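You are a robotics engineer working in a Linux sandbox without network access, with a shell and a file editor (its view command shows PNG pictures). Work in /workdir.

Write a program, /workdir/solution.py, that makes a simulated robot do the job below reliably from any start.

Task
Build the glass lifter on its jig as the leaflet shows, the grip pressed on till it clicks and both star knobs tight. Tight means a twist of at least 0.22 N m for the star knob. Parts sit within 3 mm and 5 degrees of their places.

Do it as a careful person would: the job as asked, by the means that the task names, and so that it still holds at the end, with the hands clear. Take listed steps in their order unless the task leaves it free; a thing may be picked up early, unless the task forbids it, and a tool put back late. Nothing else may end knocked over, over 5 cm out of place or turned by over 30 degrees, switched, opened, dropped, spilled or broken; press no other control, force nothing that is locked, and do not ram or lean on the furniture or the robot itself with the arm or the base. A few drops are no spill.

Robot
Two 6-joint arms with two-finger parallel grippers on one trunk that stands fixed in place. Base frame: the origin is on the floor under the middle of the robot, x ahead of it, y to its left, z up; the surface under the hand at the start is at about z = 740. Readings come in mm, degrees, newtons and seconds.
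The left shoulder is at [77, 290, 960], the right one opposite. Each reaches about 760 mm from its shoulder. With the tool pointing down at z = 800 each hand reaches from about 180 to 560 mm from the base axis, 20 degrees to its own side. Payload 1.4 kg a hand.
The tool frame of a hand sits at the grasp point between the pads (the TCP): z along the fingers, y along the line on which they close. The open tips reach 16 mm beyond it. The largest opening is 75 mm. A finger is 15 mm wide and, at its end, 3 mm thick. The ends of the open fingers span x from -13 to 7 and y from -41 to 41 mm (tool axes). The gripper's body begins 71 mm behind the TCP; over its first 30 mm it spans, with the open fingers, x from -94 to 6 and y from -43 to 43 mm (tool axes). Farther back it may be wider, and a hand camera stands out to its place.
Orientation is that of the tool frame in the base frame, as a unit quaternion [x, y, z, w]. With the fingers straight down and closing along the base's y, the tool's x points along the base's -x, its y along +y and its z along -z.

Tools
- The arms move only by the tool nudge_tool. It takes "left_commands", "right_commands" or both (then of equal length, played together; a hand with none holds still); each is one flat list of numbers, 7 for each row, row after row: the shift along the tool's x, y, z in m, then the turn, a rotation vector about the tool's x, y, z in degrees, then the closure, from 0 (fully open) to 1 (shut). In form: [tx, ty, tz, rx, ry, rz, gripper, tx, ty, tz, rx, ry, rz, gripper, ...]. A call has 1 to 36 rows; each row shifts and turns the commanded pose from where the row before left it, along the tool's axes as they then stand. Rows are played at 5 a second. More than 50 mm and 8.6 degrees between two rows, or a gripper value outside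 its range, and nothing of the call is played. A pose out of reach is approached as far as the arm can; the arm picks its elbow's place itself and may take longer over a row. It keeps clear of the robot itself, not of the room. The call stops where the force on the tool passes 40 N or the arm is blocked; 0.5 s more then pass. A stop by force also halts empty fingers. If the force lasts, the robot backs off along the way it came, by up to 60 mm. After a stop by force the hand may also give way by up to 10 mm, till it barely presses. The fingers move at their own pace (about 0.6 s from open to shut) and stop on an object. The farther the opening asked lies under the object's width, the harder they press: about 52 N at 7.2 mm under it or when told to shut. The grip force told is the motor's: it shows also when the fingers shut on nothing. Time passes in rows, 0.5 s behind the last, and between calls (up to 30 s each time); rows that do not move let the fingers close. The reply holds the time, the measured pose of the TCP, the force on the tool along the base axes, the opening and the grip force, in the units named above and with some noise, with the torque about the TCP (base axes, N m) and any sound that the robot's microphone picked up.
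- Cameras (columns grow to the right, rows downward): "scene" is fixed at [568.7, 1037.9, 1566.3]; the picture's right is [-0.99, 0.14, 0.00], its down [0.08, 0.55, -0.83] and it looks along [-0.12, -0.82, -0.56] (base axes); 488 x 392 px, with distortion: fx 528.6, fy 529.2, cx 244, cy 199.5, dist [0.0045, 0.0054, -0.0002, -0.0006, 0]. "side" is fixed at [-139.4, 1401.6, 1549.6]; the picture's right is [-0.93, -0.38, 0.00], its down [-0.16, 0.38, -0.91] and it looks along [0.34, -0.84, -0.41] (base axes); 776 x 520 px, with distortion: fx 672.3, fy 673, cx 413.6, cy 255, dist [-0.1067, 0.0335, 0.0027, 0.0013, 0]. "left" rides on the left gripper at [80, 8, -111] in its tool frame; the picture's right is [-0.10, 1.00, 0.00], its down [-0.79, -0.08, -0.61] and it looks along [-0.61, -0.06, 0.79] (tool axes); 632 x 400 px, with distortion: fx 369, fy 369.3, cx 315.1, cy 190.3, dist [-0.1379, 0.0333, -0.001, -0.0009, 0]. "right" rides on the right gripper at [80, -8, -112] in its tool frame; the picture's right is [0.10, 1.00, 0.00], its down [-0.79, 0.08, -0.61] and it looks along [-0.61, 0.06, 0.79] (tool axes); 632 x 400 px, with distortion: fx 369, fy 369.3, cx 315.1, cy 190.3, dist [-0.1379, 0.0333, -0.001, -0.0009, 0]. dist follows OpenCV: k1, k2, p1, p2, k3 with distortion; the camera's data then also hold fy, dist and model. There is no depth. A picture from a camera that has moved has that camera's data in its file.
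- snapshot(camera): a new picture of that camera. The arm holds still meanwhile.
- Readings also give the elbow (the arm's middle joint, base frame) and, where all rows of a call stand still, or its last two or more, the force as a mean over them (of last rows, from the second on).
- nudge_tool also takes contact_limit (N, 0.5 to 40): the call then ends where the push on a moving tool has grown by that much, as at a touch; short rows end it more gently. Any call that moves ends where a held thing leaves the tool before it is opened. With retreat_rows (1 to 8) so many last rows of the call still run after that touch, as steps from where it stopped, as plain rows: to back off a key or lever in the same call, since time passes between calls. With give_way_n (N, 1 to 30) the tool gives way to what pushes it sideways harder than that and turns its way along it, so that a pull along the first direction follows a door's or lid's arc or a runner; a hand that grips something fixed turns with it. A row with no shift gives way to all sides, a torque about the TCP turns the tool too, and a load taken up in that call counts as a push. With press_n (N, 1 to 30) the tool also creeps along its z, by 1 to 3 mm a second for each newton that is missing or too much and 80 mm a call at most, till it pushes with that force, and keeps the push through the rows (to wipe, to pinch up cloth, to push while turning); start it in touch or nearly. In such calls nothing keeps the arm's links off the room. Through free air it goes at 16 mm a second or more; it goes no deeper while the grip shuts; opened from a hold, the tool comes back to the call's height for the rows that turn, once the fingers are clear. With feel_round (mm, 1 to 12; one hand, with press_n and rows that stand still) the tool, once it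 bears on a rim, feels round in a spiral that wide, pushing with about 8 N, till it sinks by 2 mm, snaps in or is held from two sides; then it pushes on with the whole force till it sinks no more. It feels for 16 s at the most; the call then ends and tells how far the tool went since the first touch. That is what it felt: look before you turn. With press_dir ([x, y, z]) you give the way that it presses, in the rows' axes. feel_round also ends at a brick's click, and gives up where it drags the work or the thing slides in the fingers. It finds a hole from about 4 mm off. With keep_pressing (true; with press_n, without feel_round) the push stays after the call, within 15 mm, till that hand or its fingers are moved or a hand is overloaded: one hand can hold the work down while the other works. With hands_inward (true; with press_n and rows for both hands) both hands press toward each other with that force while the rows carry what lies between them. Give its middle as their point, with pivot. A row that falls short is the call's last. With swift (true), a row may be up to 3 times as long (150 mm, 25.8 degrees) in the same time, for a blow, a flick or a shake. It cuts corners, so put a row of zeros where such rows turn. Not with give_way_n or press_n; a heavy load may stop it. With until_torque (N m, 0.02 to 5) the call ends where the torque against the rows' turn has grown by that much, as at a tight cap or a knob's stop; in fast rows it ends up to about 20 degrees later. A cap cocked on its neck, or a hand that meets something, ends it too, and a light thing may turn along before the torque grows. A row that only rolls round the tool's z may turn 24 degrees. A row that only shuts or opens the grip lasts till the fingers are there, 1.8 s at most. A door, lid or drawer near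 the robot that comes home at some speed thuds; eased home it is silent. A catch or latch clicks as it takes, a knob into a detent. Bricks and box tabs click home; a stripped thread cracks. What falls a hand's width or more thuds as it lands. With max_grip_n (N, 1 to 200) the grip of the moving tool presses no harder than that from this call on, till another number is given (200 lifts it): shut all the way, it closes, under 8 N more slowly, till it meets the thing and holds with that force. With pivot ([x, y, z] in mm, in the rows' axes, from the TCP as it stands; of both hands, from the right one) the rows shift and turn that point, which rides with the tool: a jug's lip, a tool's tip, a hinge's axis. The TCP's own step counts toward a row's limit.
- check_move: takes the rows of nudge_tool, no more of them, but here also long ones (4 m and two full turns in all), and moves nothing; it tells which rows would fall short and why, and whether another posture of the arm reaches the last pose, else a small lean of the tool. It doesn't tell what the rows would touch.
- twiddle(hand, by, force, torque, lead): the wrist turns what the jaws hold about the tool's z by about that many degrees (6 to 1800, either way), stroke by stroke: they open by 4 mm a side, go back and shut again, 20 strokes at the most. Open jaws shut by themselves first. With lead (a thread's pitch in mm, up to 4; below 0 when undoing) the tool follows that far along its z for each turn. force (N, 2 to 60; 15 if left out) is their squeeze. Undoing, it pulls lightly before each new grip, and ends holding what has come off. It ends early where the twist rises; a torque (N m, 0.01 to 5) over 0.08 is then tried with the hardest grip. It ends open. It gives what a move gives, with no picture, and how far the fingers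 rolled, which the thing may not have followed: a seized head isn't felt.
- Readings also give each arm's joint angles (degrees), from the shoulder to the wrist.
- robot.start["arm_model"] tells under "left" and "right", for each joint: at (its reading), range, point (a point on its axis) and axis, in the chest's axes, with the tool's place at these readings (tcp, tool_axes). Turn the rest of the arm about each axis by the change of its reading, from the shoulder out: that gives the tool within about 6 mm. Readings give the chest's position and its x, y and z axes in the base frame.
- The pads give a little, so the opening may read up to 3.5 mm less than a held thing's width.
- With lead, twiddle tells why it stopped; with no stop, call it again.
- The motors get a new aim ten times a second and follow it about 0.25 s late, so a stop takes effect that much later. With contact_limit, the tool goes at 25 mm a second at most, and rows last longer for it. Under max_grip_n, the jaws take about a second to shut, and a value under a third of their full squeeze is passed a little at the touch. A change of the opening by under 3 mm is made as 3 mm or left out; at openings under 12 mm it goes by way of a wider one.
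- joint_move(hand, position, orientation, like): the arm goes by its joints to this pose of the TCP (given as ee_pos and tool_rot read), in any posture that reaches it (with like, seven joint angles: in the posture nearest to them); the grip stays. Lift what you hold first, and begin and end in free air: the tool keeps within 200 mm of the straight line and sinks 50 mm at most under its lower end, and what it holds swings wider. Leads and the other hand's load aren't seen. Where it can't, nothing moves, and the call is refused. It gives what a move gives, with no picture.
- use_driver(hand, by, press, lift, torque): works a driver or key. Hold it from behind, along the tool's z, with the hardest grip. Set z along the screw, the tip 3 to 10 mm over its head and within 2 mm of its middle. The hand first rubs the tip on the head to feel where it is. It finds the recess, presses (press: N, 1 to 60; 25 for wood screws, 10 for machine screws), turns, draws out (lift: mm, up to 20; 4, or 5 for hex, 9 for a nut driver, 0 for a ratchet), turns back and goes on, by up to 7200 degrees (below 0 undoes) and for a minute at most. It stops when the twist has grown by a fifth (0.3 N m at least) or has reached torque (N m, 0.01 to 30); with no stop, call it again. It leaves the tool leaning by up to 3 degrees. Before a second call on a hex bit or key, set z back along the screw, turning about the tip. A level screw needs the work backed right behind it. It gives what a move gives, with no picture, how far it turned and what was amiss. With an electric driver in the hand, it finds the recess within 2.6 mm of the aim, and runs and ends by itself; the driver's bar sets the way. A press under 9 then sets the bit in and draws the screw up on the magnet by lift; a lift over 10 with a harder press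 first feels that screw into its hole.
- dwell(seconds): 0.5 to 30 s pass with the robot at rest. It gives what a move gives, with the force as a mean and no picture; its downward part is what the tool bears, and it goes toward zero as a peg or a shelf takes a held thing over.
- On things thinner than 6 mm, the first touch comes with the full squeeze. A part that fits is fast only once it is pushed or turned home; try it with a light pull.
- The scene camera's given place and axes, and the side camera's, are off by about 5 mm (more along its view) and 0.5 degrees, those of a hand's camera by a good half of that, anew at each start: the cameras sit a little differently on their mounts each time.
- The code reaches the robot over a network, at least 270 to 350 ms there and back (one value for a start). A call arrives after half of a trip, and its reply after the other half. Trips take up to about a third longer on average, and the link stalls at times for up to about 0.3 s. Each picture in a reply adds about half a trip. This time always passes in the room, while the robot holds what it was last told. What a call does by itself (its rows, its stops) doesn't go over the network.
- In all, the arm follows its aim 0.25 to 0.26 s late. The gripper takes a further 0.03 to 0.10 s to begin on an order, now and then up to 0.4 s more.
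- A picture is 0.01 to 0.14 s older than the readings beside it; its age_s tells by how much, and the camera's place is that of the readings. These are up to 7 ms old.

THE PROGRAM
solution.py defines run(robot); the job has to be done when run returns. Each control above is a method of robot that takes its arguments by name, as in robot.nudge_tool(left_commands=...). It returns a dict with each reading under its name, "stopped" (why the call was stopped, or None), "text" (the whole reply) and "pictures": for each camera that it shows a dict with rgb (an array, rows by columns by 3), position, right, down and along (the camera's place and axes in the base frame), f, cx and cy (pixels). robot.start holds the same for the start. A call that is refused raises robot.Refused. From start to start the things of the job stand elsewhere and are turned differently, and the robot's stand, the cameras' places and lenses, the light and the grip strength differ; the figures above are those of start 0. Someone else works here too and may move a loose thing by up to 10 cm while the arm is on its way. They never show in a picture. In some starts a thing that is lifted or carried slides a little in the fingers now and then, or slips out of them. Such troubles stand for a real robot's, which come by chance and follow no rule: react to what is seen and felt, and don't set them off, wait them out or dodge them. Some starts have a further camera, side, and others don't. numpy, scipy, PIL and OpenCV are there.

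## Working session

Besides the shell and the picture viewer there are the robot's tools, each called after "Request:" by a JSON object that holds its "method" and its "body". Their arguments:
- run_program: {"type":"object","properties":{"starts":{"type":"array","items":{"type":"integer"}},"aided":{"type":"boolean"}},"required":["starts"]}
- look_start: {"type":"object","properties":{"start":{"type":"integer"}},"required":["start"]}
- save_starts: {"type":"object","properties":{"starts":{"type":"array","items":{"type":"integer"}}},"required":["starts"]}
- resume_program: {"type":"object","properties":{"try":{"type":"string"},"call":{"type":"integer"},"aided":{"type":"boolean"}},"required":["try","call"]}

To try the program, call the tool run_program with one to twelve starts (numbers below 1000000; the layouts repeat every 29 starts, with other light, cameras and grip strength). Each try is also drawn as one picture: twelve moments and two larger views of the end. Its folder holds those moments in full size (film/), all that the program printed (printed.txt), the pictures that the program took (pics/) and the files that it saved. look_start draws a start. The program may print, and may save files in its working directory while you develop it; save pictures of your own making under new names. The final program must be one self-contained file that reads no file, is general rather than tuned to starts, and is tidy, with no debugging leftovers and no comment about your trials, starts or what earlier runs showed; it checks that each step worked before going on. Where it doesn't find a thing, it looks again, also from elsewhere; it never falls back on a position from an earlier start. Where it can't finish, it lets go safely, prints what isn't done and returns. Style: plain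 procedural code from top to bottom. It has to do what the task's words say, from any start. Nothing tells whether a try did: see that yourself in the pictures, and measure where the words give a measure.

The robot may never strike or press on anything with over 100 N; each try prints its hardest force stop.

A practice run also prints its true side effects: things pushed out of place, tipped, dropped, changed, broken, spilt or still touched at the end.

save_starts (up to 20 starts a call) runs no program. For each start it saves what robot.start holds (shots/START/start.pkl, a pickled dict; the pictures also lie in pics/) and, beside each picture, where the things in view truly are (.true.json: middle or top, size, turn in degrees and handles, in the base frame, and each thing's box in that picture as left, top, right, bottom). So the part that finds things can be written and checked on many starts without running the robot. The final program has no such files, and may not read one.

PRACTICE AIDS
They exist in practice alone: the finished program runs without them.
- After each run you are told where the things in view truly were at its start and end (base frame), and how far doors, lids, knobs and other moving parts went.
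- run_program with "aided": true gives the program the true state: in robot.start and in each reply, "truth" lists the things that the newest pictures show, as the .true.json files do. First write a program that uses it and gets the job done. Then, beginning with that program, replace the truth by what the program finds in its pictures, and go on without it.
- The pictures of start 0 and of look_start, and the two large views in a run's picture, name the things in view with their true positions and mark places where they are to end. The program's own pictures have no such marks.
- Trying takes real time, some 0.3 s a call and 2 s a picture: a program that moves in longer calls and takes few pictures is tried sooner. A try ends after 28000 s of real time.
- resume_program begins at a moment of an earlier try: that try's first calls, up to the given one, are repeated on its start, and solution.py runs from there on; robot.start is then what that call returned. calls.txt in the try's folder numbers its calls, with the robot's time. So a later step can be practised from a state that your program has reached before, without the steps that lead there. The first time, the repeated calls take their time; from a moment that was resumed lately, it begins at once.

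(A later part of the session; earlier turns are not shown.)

```bash
cd /workdir; ls; wc -l *.py; cat kin.py
```

```text
data.py
kin.py
kin0.py
lib0.py
models.py
mont.py
pics
plot.py
runs
shots
solution.py
start0
t1.py
t2.py
t3.py
tmp
vis.py
   29 data.py
   60 kin.py
   18 kin0.py
   35 lib0.py
   10 models.py
   15 mont.py
   21 plot.py
   46 solution.py
   18 t1.py
   19 t2.py
   32 t3.py
  115 vis.py
  418 total
import numpy as np, pickle, time
import cv2
from scipy.spatial.transform import Rotation as Rot
np.set_printoptions(precision=2,suppress=True,linewidth=200)
HANDS=('left','right')
SIDE={'left':1.0,'right':-1.0}
FLIP=np.diag([-1.0,1.0,-1.0])
def rx(a):
    c,s=np.cos(np.radians(a)),np.sin(np.radians(a)); return np.array([[1,0,0],[0,c,-s],[0,s,c]])
def ry(a):
    c,s=np.cos(np.radians(a)),np.sin(np.radians(a)); return np.array([[c,0,s],[0,1,0],[-s,0,c]])
def rz(a):
    c,s=np.cos(np.radians(a)),np.sin(np.radians(a)); return np.array([[c,-s,0],[s,c,0],[0,0,1]])
def frame(R,p):
    T=np.eye(4); T[:3,:3]=R; T[:3,3]=p; return T
def inv(T): return frame(T[:3,:3].T,-T[:3,:3].T@T[:3,3])
def rotvec(R): return np.degrees(cv2.Rodrigues(np.ascontiguousarray(R))[0].ravel()) if False else np.degrees(Rot.from_matrix(R).as_rotvec())
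def rotm(v): return cv2.Rodrigues(np.radians(np.asarray(v,float)))[0]
def chain(h,a):
    R1=rz(a[0]); p1=np.array([60,300*SIDE[h],960.]); p2=p1+R1@[20,0,0]
    R2=R1@ry(a[1]); p3=p2+R2@[0,0,264]
    R3=R2@ry(a[2]); p4=p3+R3@[245,0,60]
    R4=R3@ry(a[3]); p5=p4+R4@[0,0,-74]
    R5=R4@rx(a[4]); R6=R5@rz(a[5]); t=p5+R6@[-44,0,-166.3]
    return np.array([p1,p2,p3,p4,p5,p5]),np.array([R1[:,2],R1[:,1],R1[:,1],R1[:,1],R4[:,0],R5[:,2]]),frame(R6@FLIP,t)
def fk(h,a): return chain(h,a)[2]
LO=np.array([-148,-88,-88,-178,-88,-118.]);HI=np.array([148,118,85,-2,88,118.])
def ik(h,T):
    R=T[:3,:3]@FLIP; w=T[:3,3]-R@[-44,0,-166.3]-[60,300*SIDE[h],960]
    a1=np.degrees(np.arctan2(w[1],w[0])); M=rz(-a1)@R
    a5=np.degrees(np.arcsin(-M[1,2])); phi=np.degrees(np.arctan2(M[0,2],M[2,2])); a6=np.degrees(np.arctan2(M[1,0],M[1,1]))
    u=rz(-a1)@w+ry(phi)@[0,0,74]-[20,0,0]; d=np.hypot(u[0],u[2]); L=np.hypot(245,60)
    c=(d*d-264**2-L*L)/(2*264*L)
    if abs(c)>1: return None
    e=np.arccos(c); a2=np.degrees(np.arctan2(u[0],u[2])-np.arctan2(L*np.sin(e),264+L*np.cos(e)))
    a3=np.degrees(e-np.arctan2(245,60))
    return np.array([a1,a2,a3,phi-a2-a3,a5,a6])
def read_q(r,h):
    q=np.array(r[h+'_joint angles'])[[0,1,3,4,5,6]]; s=SIDE[h]
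    return np.array([-s*q[0],q[1],q[2]-90,q[3]-90,s*(q[4]-90),s*q[5]])
def read_T(r,h): return frame(Rot.from_quat(r[h+'_tool_rot']).as_matrix(),r[h+'_ee_pos'])
def jac(h,a):
    P,A,T=chain(h,a); return np.vstack([np.radians(1)*np.cross(A,T[:3,3]-P).T,A.T])
def fine_q(r,h):
    q=read_q(r,h); P,A,T=chain(h,q); Tm=read_T(r,h); J=jac(h,q)
    Je=np.zeros((3,6)); Je[:,:2]=np.radians(1)*np.cross(A[:2],P[2]-P[:2]).T
    M=np.vstack([np.eye(6)/.03,J[:3]/.1,J[3:]/.06,Je/.15])
    b=np.r_[np.zeros(6),(Tm[:3,3]-T[:3,3])/.1,rotvec(Tm[:3,:3]@T[:3,:3].T)/.06,(np.array(r[h+'_elbow'])-P[2])/.15]
    return q+np.linalg.lstsq(M,b,rcond=None)[0]
def tool(p,yaw=0,pitch=0): return frame(rz(yaw)@ry(-pitch)@FLIP,p)
def row(T0,T1,g):
    D=inv(T0)@T1; return [float(x) for x in (*(D[:3,3]/1000),*rotvec(D[:3,:3]),g)]
class Logged:
    def __init__(s,robot): s._r=robot; s.start=robot.start; s.Refused=robot.Refused; s.log=[('start',{},dict(robot.start))]
    def __getattr__(s,n):
        f=getattr(s._r,n)
        def call(**k):
            r=f(**k); s.log.append((n,k,dict(r))); return r
        return call
    def save(s): pickle.dump(s.log,open('log.pkl','wb'))
```

```bash
cd /workdir; cat vis.py; cat models.py; cat data.py; cat mont.py; cat plot.py
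```

```text
def cam_T(p): return frame(Rot.from_matrix(np.array([p['right'],p['down'],p['along']]).T).as_matrix(),p['position'])
def project(p,X):
    z=np.maximum(X[...,2],1e-3); x=X[...,0]/z; y=X[...,1]/z; k1,k2,p1,p2,k3=p['dist']
    r2=np.minimum(x*x+y*y,2.5); k=1+r2*(k1+r2*(k2+r2*k3))
    return np.stack([p['f']*(x*k+2*p1*x*y+p2*(r2+2*x*x))+p['cx'],p['fy']*(y*k+p1*(r2+2*y*y)+2*p2*x*y)+p['cy']],-1)
def apply(T,X): return np.asarray(X,float)@T[:3,:3].T+T[:3,3]
def rays(p,uv):
    K=np.array([[p['f'],0,p['cx']],[0,p['fy'],p['cy']],[0,0,1]])
    xy=cv2.undistortPointsIter(np.asarray(uv,float).reshape(-1,1,2),K,np.array(p['dist'],float),None,None,(3,30,1e-9)).reshape(-1,2)
    return np.c_[xy,np.ones(len(xy))]
def on_plane(p,C,uv,z):
    d=rays(p,uv)@C[:3,:3].T; return C[:3,3]+d*((z-C[2,3])/d[:,2])[:,None]
def top_view(p,C,z,x0,x1,y0,y1,res=1.0):
    X,Y=np.meshgrid(np.arange(x1,x0,-res),np.arange(y1,y0,-res),indexing='ij')
    uv=project(p,apply(inv(C),np.stack([X,Y,0*X+z],-1))).astype(np.float32)
    return cv2.remap(p['rgb'],uv[...,0],uv[...,1],cv2.INTER_CUBIC)

# ---- edge models
ANY,DARK,LIGHT,WARM,LINE,YELLOW,RED,ONBLUE=range(8)
TINT=np.array([[0,0,0],[.33,.34,.33],[-.33,-.34,-.33],[-.7,-.3,0],[.5,.4,.1],[-.3,-.45,.75],[-.45,.55,.35],[0,.4,.6]])
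def seg(a,b,out,kind,step=4.0,trim=1.0,w=1.0):
    a,b=np.array(a,float),np.array(b,float); n=np.linalg.norm(b-a); t=(b-a)/n
    k=max(2,int(round((n-2*trim)/step))+1); s=np.linspace(trim,n-trim,k)
    return np.c_[a+s[:,None]*t,np.tile([*t,*out,kind,w],(k,1))]
def ring(c,r,kind,n=48,sign=1,w=1.0):
    a=(np.arange(n)+.5)*2*np.pi/n; e=np.c_[np.cos(a),np.sin(a),0*a]
    return np.c_[np.array(c,float)+r*e,-e[:,1],e[:,0],0*a,sign*e,np.full(n,kind),np.full(n,w)]
def facing(E,eye): return ((eye-E[:,:3])*E[:,6:9]).sum(1)/np.linalg.norm(eye-E[:,:3],axis=1)
def prepare(p):
    p=dict(p); p['img']=cv2.GaussianBlur(p['rgb'].astype(np.float32),(0,0),.6); p['mask']=np.zeros(p['rgb'].shape[:2],np.uint8); return p
def image_points(p,T,E):
    X=apply(T,E[:,:3]); u=project(p,X)
    t=project(p,X+.05*E[:,3:6]@T[:3,:3].T)-u; o=project(p,X+.05*E[:,6:9]@T[:3,:3].T)-u
    n=np.c_[t[:,1],-t[:,0]]/(np.linalg.norm(t,axis=1)[:,None]+1e-12); n*=np.where((n*o).sum(1)<0,-1,1)[:,None]
    return X,u,n
def seen(p,X,u,mask,border=3):
    H,W=mask.shape; ok=(X[:,2]>20)&(u[:,0]>border)&(u[:,0]<W-1-border)&(u[:,1]>border)&(u[:,1]<H-1-border)&(np.hypot(X[:,0],X[:,1])<1.35*X[:,2])
    ok[ok]=mask[np.round(u[ok,1]).astype(int),np.round(u[ok,0]).astype(int)]==0
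    return ok
def sample(img,u): return cv2.remap(img,u[...,0].astype(np.float32),u[...,1].astype(np.float32),cv2.INTER_LINEAR,borderMode=cv2.BORDER_REPLICATE)
def response(p,u,n,kind,s):
    """Edge strength at offsets s (half-pixel steps) along the normals."""
    s=np.r_[s[0]-np.arange(4,0,-1)*.5,s,s[-1]+np.arange(1,5)*.5]
    at=u[:,None]+s[None,:,None]*n[:,None]; t=np.c_[-n[:,1],n[:,0]][:,None]
    I=(sample(p['img'],at)+sample(p['img'],at+1.2*t)+sample(p['img'],at-1.2*t))/3
    g=I[:,6:-2]-I[:,2:-6]; w=TINT[kind][:,None]; r=(g*w).sum(2)
    r=np.where((kind==ANY)[:,None],np.sqrt((g*g).mean(2)),r)
    v=(I*w).sum(2); line=(v[:,8:]+v[:,:-8])/2-v[:,4:-4]-.3*np.abs(v[:,8:]-v[:,:-8])
    return np.where((kind==LINE)[:,None],line*1.5,r)/(.04*I.mean((1,2))+4)[:,None]
def peaks(r,s,count=3):
    mid=r[:,1:-1]; top=np.where((mid>=r[:,:-2])&(mid>r[:,2:])&(mid>.45),mid,0)
    k=np.argsort(-top,1)[:,:count]; i=np.arange(len(r))[:,None]; a,b,c=r[i,k],r[i,k+1],r[i,k+2]
    return s[k+1]+.5*np.clip(.5*(a-c)/np.minimum(a-2*b+c,-1e-6),-1,1),top[i,k]
def pose_jacobian(p,T,E,X,n):
    """Pixels along the normals for a shift (mm) and turn (degrees) in the thing's own frame."""
    u=project(p,X); G=np.stack([((project(p,X+.01*e)-u)*n).sum(1)/.01 for e in T[:3,:3].T],1)
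    return np.c_[G,np.radians(np.cross(E[:,:3],G))]
def twist(d): return frame(rotm(d[3:]),d[:3])
def untwist(T): return np.r_[T[:3,3],rotvec(T[:3,:3])]
def measure(p,T,model,reach,mask):
    E=model(inv(T)[:3,3]); X,u,n=image_points(p,T,E); ok=seen(p,X,u,mask); E,X,u,n=E[ok],X[ok],u[ok],n[ok]
    if len(E)<6: return None
    s=np.arange(-reach,reach+.1,.5); r=response(p,u,n,E[:,9].astype(int),s)
    r[sample(mask,u[:,None]+s[None,:,None]*n[:,None])>0]=0
    off,power=peaks(r,s)
    return dict(E=E,u=u,n=n,off=off,power=power,J=pose_jacobian(p,T,E,X,n),share=ok.mean())
def fit(p,T0,model,sigma,T=None,reaches=(8,4,2.5),mask=None):
    mask=p['mask'] if mask is None else mask
    P=np.diag(1/np.square(np.array(sigma,float))) if np.ndim(sigma)==1 else np.array(sigma)
    T=T0.copy() if T is None else T
    for reach in reaches:
        m=measure(p,T,model,reach,mask)
        if m is None: return None
        d=np.zeros(6); back=untwist(inv(T0)@T); i=np.arange(len(m['J']))
        worth=m['power']/(m['power']+1.5)*np.sqrt(m['power']/(m['power'].max(1,keepdims=True)+1e-9))
        for soft in np.geomspace(reach*.6,max(.5,reach*.15),6):
            e=m['off']-(m['J']@d)[:,None]; w=worth/(1+(e/soft)**2/2)**2; k=w.argmax(1)
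            w,y=w[i,k]*m['E'][:,10],m['off'][i,k]
            H=(m['J']*w[:,None]).T@m['J']/(.5+.3*soft)**2; g=m['J'].T@(w*y)/(.5+.3*soft)**2
            d=np.linalg.solve(H+P,g-P@back)
        T=T@twist(d)
    e=y-m['J']@d; good=(np.abs(e)<1.0)&(m['power'][i,k]>.7)
    m.update(T=T,H=H,g=g-H@d,e=e,w=w,good=good,score=good.mean(),count=int(good.sum()))
    return m
def slide(p,T,model,radius,step=2,mask=None):
    """Best shift of the model across the picture."""
    mask=p['mask'] if mask is None else mask
    E=model(inv(T)[:3,3]); X,u,n=image_points(p,T,E); ok=seen(p,X,u,p['mask']*0,-radius*0+3)
    if ok.sum()<6: return T,0
    E,X,u,n=E[ok],X[ok],u[ok],n[ok]; a=np.arange(-radius,radius+.1,step); D=np.stack(np.meshgrid(a,a),-1).reshape(-1,2)
    img=cv2.GaussianBlur(p['img'],(0,0),step*.6); at=u[:,None]+D[None]; h=n[:,None]*(.5+.6*step); kind=E[:,9].astype(int)
    A,B,C=sample(img,at+h),sample(img,at-h),sample(img,at); w=TINT[kind][:,None]
    r=np.where((kind==ANY)[:,None],np.sqrt(((A-B)**2).mean(2)),np.where((kind==LINE)[:,None],2*((A+B-2*C)*w).sum(2)-np.abs(((A-B)*w).sum(2)),((A-B)*w).sum(2)))
    r=np.maximum(r,0); r=np.where(sample(mask,at)>0,.1,r/(r+20)); sc=(r*E[:,10:11]).sum(0)/E[:,10].sum(); k=sc.argmax()
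    z=X[:,2].mean(); return frame(np.eye(3),[D[k,0]*z/p['f'],D[k,1]*z/p['fy'],0])@T,sc[k]
def draw(p,m,scale=1,im=None):
    if im is None: im=cv2.resize(p['rgb'][...,::-1],None,fx=scale,fy=scale,interpolation=cv2.INTER_CUBIC)
    if m is not None:
        X,u,n=image_points(p,m['T'],m['E'])
        for a,g in zip(u,m['good']): cv2.circle(im,tuple(np.round(((a+.5)*scale-.5)*16).astype(int).tolist()),14,(0,255,0) if g else (255,0,255),-1,cv2.LINE_AA,4)
    return im
MOUNT={'left':frame(rotm([-28.45,-31.38,91.78]),[80.1,7.8,-111.8]),'right':frame(rotm([-30.58,-27.74,81.12]),[80.1,-7.8,-111.5])}
def fill_hull(p,T,pts,mask):
    pts=np.array(pts,float); i,j=np.triu_indices(len(pts),1)
    u=project(p,apply(T,np.vstack([pts,(pts[i]+pts[j])/2]))); cv2.fillConvexPoly(mask,cv2.convexHull(np.round(np.clip(u,-3000,3000)).astype(np.int32)),1)
def hand_mask(p,h,M,width,grow=4):
    mask=np.zeros(p['rgb'].shape[:2],np.uint8); T=inv(M); s=SIDE[h]; w=width/2
    for f in(1,-1):
        def P(pts): return [(x,f*(w+y),z) for x,y,z in pts]
        fill_hull(p,T,P([(7,0,16),(7,1.5,16),(-7,0,16),(-7,1.5,16),(7,6,-8),(7,0,-8),(-25,0,-8)]),mask)
        fill_hull(p,T,P([(7,6,-8),(7,0,-8),(-25,0,-8),(7,24,-50),(7,0,-50),(-57,0,-50)]),mask)
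        fill_hull(p,T,P([(7,24,-50),(7,0,-50),(-57,0,-50),(7,24,-66),(7,0,-66),(-80,0,-66),(-80,24,-66)]),mask)
    fill_hull(p,T,[(x,s*(w+y),z) for x in(7,-15) for y in(-36,22) for z in(-62,-72)],mask)
    fill_hull(p,T,[(x,y,z) for x in(7,-94) for y in(-43,43) for z in(-70,-100)],mask)
    return cv2.dilate(mask,cv2.getStructuringElement(cv2.MORPH_ELLIPSE,(2*grow+1,2*grow+1))) if grow else mask
G=dict(jl=195.,jw=60.,jh=12.,jr=46.,tab0=47.,tab1=59.,tabw=6.)
def jig_model(eye):
    E=[]; L,W,H=G['jl'],G['jw'],G['jh']
    for s in(1,-1):
        for a,b,o in(((-L,s*W),(L,s*W),(0,s,0)),((s*L,-W),(s*L,W),(s,0,0))):
            top=seg((*a,0),(*b,0),o,WARM,5,3); f=facing(top,eye); E.append(top[(f<-.02)|(f>.2)])
            low=seg((*a,-H),(*b,-H),o,WARM,10,3,w=.3); E.append(low[facing(low,eye)>.3])
        r=ring((120*s,0,0),G['jr'],LINE,72); a=np.degrees(np.abs(np.arctan2(r[:,7],s*r[:,6]))); E.append(r[(a>22)&(np.abs(a-125)>9)])
        E.append(seg((s*(120+G['tab1']),-5,0),(s*(120+G['tab1']),5,0),(s,0,0),DARK,2.5,1))
    return np.vstack(E)
exec(open('/workdir/kin.py').read());exec(open('/workdir/vis.py').read())
from mont import mont
from plot import plot,grid
def shots(run):
    L=pickle.load(open(f'/workdir/runs/{run}/log.pkl','rb')); out=[]; last=L[0][2]
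    for n,k,r in L[1:]:
        if 'left_ee_pos' in r: last=r
        if n=='snapshot':
            h=k['camera']; p=r['pictures'][h]; out.append(dict(h=h,p=p,r=last,truth=r.get('truth'),q=fine_q(last,h) if h in HANDS else None))
    return out
exec(open('/workdir/models.py').read())
def shape_step(obs,names,modelf,verbose=True):
    """obs: list of (p,m); one Gauss-Newton step on shape parameters"""
    A=np.zeros((len(names),)*2); b=np.zeros(len(names))
    for p,m in obs:
        T=m['T']; eye=inv(T)[:3,3]; model=m.get('model',modelf); E0=model(eye)
        idx=np.linalg.norm(E0[None,:,:3]-m['E'][:,None,:3],axis=2); ok=idx.min(1)<.3; idx=idx.argmin(1)
        cols=[]
        for nme in names:
            G[nme]+=1e-3; E1=model(eye); G[nme]-=1e-3
            if len(E1)!=len(E0): cols=None; break
            cols.append(((E1[idx,:3]-E0[idx,:3])/1e-3*m['J'][:,:3]).sum(1))
        if cols is None: continue
        K=np.array(cols).T; w=m['w']*ok; J=m['J']; P=m.get('P',np.eye(6)*1e-4)
        Hi=np.linalg.inv((J*w[:,None]).T@J+P*.42); B=(K*w[:,None]).T@J
        A+=(K*w[:,None]).T@K-B@Hi@B.T; b+=K.T@(w*m['e'])
    d=np.linalg.solve(A+np.eye(len(names))*.5,b)
    for nme,x in zip(names,d): G[nme]+=x
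    if verbose: print({n:round(float(G[n]),2) for n in names},np.sqrt(np.diag(np.linalg.inv(A+np.eye(len(names))*1e-6)))*.4)
import cv2,glob,numpy as np,sys
def mont(fs,cols=3,rot=True,out='/workdir/tmp/m.png',scale=1,gain=1):
    ims=[]
    for f in fs:
        im=cv2.imread(f) if isinstance(f,str) else f
        if rot: im=cv2.rotate(im,cv2.ROTATE_180)
        im=cv2.resize(im,None,fx=scale,fy=scale,interpolation=cv2.INTER_CUBIC)
        if gain!=1: im=(255*(im/255.)**(1/gain)).astype(np.uint8)
        im=im.copy()
        if isinstance(f,str): cv2.putText(im,f.split('/')[-1][:-4],(5,20),0,.6,(0,255,255),2)
        ims.append(im)
    H=max(i.shape[0] for i in ims);W=max(i.shape[1] for i in ims)
    ims=[cv2.copyMakeBorder(i,0,H-i.shape[0],0,W-i.shape[1],0) for i in ims]
    while len(ims)%cols: ims.append(np.zeros_like(ims[0]))
    cv2.imwrite(out,np.vstack([np.hstack(ims[i:i+cols]) for i in range(0,len(ims),cols)]))
import cv2,numpy as np
COL=[(255,0,0),(0,160,0),(0,0,255),(0,160,200),(200,0,200),(0,0,0),(200,200,0),(120,120,120)]
def plot(series,title='',W=480,H=330,xl=None,yl=None,line=False):
    im=np.full((H,W,3),255,np.uint8)
    X=np.concatenate([np.asarray(s[0],float) for s in series]);Y=np.concatenate([np.asarray(s[1],float) for s in series])
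    xl=xl or (X.min(),X.max()+1e-9);yl=yl or (Y.min(),Y.max()+1e-9)
    f=lambda x,y:(int(40+(x-xl[0])/(xl[1]-xl[0])*(W-50)),int(H-20-(y-yl[0])/(yl[1]-yl[0])*(H-40)))
    def ticks(l):
        st=10**np.floor(np.log10((l[1]-l[0])/2)); n=(l[1]-l[0])/st
        st*= 1 if n<8 else 2 if n<16 else 5
        return np.arange(np.ceil(l[0]/st)*st,l[1]+1e-9,st)
    for t in ticks(xl): cv2.line(im,f(t,yl[0]),f(t,yl[1]),(220,220,220)); cv2.putText(im,f'{t:g}'[:6],(f(t,0)[0]-8,H-5),0,.35,(0,0,0))
    for t in ticks(yl): cv2.line(im,f(xl[0],t),f(xl[1],t),(220,220,220)); cv2.putText(im,f'{round(t,6):g}'[:6],(2,f(0,t)[1]+3),0,.35,(0,0,0))
    for k,s in enumerate(series):
        P=[f(x,y) for x,y in zip(s[0],s[1])]
        for p in P: cv2.circle(im,p,2,COL[k%8],-1)
        if line: cv2.polylines(im,[np.array(P)],False,COL[k%8])
    cv2.putText(im,title,(45,14),0,.5,(0,0,0)); return im
def grid(ims,cols,out='/workdir/tmp/m.png'):
    while len(ims)%cols: ims.append(np.full_like(ims[0],255))
    cv2.imwrite(out,np.vstack([np.hstack(ims[i:i+cols]) for i in range(0,len(ims),cols)]))
```

```bash
cd /workdir; cat t2.py; cat t3.py; cat solution.py; ls runs
```

```text
exec(open('data.py').read())
JIG={1:(393,-16),5:(459,-121),10:(453,-79),12:(463,-86),15:(449,-127),0:(508,-41)}
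obs=[];ims=[];t0=time.time()
for st,(x,y) in JIG.items():
    for i,s in enumerate(shots(f'006_start{st}')):
        p=prepare(s['p']); h=s['h']; p['mask']=hand_mask(p,h,MOUNT[h],s['r'][h+'_width'],12)
        T0=inv(cam_T(p))@frame(rz(90),[x,y,752])
        T,sc=slide(p,T0,jig_model,44,4)
        m=fit(p,T0,jig_model,[30,30,20,4,4,4],T,(16,12,8,4,2.5))
        if m is not None: obs.append((p,m,st,s))
        if st==5 and i%4==0:
            im=draw(p,m); im[p['mask']>0]//=2; ims.append(im)
print(time.time()-t0,len(obs),np.percentile([o[1]['score'] for o in obs],[1,5,10,25,50,75]))
for it in range(4):
    shape_step([o[:2] for o in obs if o[1]['score']>.6],['jl','jw','jh','jr','tab1'],jig_model)
    obs=[(p,fit(p,m['T'],jig_model,[100]*6,None,(4,2.5)),st,s) for p,m,st,s in obs]
    print(np.percentile([o[1]['score'] for o in obs],[1,5,10,25,50,75]),np.median([np.std(o[1]['e'][o[1]['good']]) for o in obs]))
pickle.dump([dict(st=st,h=s['h'],q=s['q'],C=cam_T(p),T=m['T'],H=m['H'],score=m['score'],count=m['count'],w=s['r'][s['h']+'_width']) for p,m,st,s in obs],open('tmp/jigobs.pkl','wb'))
mont(ims[:15],cols=3)
exec(open('data.py').read())
from scipy.optimize import least_squares
O=[o for o in pickle.load(open('tmp/jigobs.pkl','rb')) if o['score']>.85 and o['count']>100]
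JIG={1:(393,-16),5:(459,-121),10:(453,-79),12:(463,-86),15:(449,-127),0:(508,-41)}
def grav(h,q):
    P,A,T=chain(h,q)
    com=[(P[1]+P[2])/2,(P[2]+P[3])/2,(P[3]+P[4])/2,P[4],apply(T,[-35,0,-100])]; mass=[1.4,1.0,.45,.35,.8]
    return np.array([sum(m*np.cross(c-P[j],[0,0,-9.81])@A[j] for c,m in list(zip(com,mass))[max(j-1,0):])/1000 for j in range(6)])
for st in JIG:
    Os=[o for o in O if o['st']==st]
    for h in HANDS:
        os=[o for o in Os if o['h']==h]; prev=None
        for o in os:
            o['g']=grav(h,o['q']); o['dir']=np.sign(o['q']-prev) if prev is not None else np.zeros(6); prev=o['q']
def run(st,terms,show=False):
    Os=[o for o in O if o['st']==st]
    n=12+6*len(terms)
    def res(x,raw=False):
        Jg=frame(rz(90+x[3]),np.array([*JIG[st],752])+x[:3]); out=[]
        for o in Os:
            a=x[4:4+n] if o['h']=='left' else x[4+n:]
            dq=a[:6]+sum(a[12+6*i:18+6*i]*f(o) for i,f in enumerate(terms))
            C=fk(o['h'],o['q']+dq)@inv(fk(o['h'],o['q']))@o['C']@twist(a[6:12])
            e=untwist(inv(C)@Jg@inv(o['T']))
            out.append(e if raw else e/[.5,.5,.5,.1,.1,.1])
        return np.array(out) if raw else np.r_[np.ravel(out),x[2]/1.,x[4:]/np.tile([3]*6+[3,3,3,.4,.4,.4]+[3]*(n-12),2)]
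    r=least_squares(res,np.zeros(4+2*n),loss='soft_l1',max_nfev=8); e=res(r.x,True)
    print(st,'rms',np.sqrt((e**2).mean(0)),'jig',r.x[:4])
    if show:
        for a in(r.x[4:4+n],r.x[4+n:]): print('   ',*a.reshape(-1,6))
for st in list(JIG)[:3]:
    run(st,[],1); run(st,[lambda o:o['g']],1); run(st,[lambda o:o['g'],lambda o:o['dir'],lambda o:np.tanh(o['g']/.05)*[0,0,0,1,1,1]],1)
exec(open('/workdir/kin.py').read());exec(open('/workdir/vis.py').read())
def run(robot):
    robot=Logged(robot); rng=np.random.default_rng(int(robot.start['left_ee_pos'][0]*10))
    p=robot.start['pictures']['scene']; im=top_view(p,cam_T(p),752,100,900,-750,550,2.)
    hsv=cv2.cvtColor(im,cv2.COLOR_RGB2HSV)
    m=((hsv[...,0]>=11)&(hsv[...,0]<=21)&(hsv[...,1]>60)&(hsv[...,1]<175)&(hsv[...,2]>140)).astype(np.uint8)
    m[:150]=0; m[:,:100]=0; m[:,520:]=0
    m=cv2.morphologyEx(cv2.morphologyEx(m,cv2.MORPH_CLOSE,np.ones((3,3))),cv2.MORPH_OPEN,np.ones((15,15)))
    c=max(cv2.findContours(m,0,2)[0],key=cv2.contourArea); r=cv2.minAreaRect(c)
    J=np.array([900-2*r[0][1],550-2*r[0][0],752]); print(J)
    cmd={}
    def park(h):
        T=tool([230,520*SIDE[h],930],40*SIDE[h])
        robot.joint_move(hand=h,position=T[:3,3].tolist(),orientation=Rot.from_matrix(T[:3,:3]).as_quat().tolist())
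        cmd[h]=ik(h,T)
    for h in HANDS: park(h)
    pts=np.array([[0,40,16],[0,-40,16],[-94,43,-71],[-94,-43,-71],[110,0,-125],[-110,0,-200],[-44,60,-200],[-44,-60,-200.]])
    def ok(h,q):
        if q is None or (q<LO+4).any() or (q>HI-4).any() or q[2]<-60: return False
        X=apply(fk(h,q),pts)
        return (X[:,2]>820).all() and (X[:,0]<J[0]+75+.65*(X[:,2]-740)).all() and (X[:,0]>190).all()
    for h in HANDS:
        T=tool([330,250*SIDE[h],930]); q=ik(h,T)
        def go(q,g):
            n=int(np.ceil(np.abs(q-cmd[h]).max()/4.0))+1
            Ts=[fk(h,x) for x in np.linspace(cmd[h],q,n+1)]
            rows=[row(Ts[i],Ts[i+1],g) for i in range(n)]+[[0]*6+[g]]*2
            for i in range(0,len(rows),36): r=robot.nudge_tool(**{h+'_commands':sum(rows[i:i+36],[])})
            cmd[h]=q; return r
        go(q,0)
        for i in range(36):
            for _ in range(100000):
                R=rz(rng.uniform(-130,130))@ry(-rng.uniform(-15,40))@rx(rng.normal()*8)@FLIP
                a=np.radians(rng.uniform(24,30))
                p=J+[0,rng.uniform(-140,140),0]-R@(np.array([80,0,-111])+rng.uniform(215,400)*np.array([-np.sin(a),0,np.cos(a)]))
                q=ik(h,frame(R,p))
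                if ok(h,q) and np.abs(q-cmd[h]).max()<100 and all(ok(h,x) for x in np.linspace(cmd[h],q,12)[1:]): break
            else: continue
            try: r=go(q,1.0*(i%4==3))
            except robot.Refused as e:
                print('refused',e); continue
            e=fine_q(r,h)-q
            if np.abs(e).max()>4: print(h,i,e,r['stopped'])
            robot.snapshot(camera=h)
        go(ik(h,T),0); park(h)
    robot.save()
002_start1
003_start1
004_start0
004_start3
004_start7
005_start0
005_start10
005_start3
005_start7
006_start0
006_start1
006_start10
006_start12
006_start15
006_start5
```

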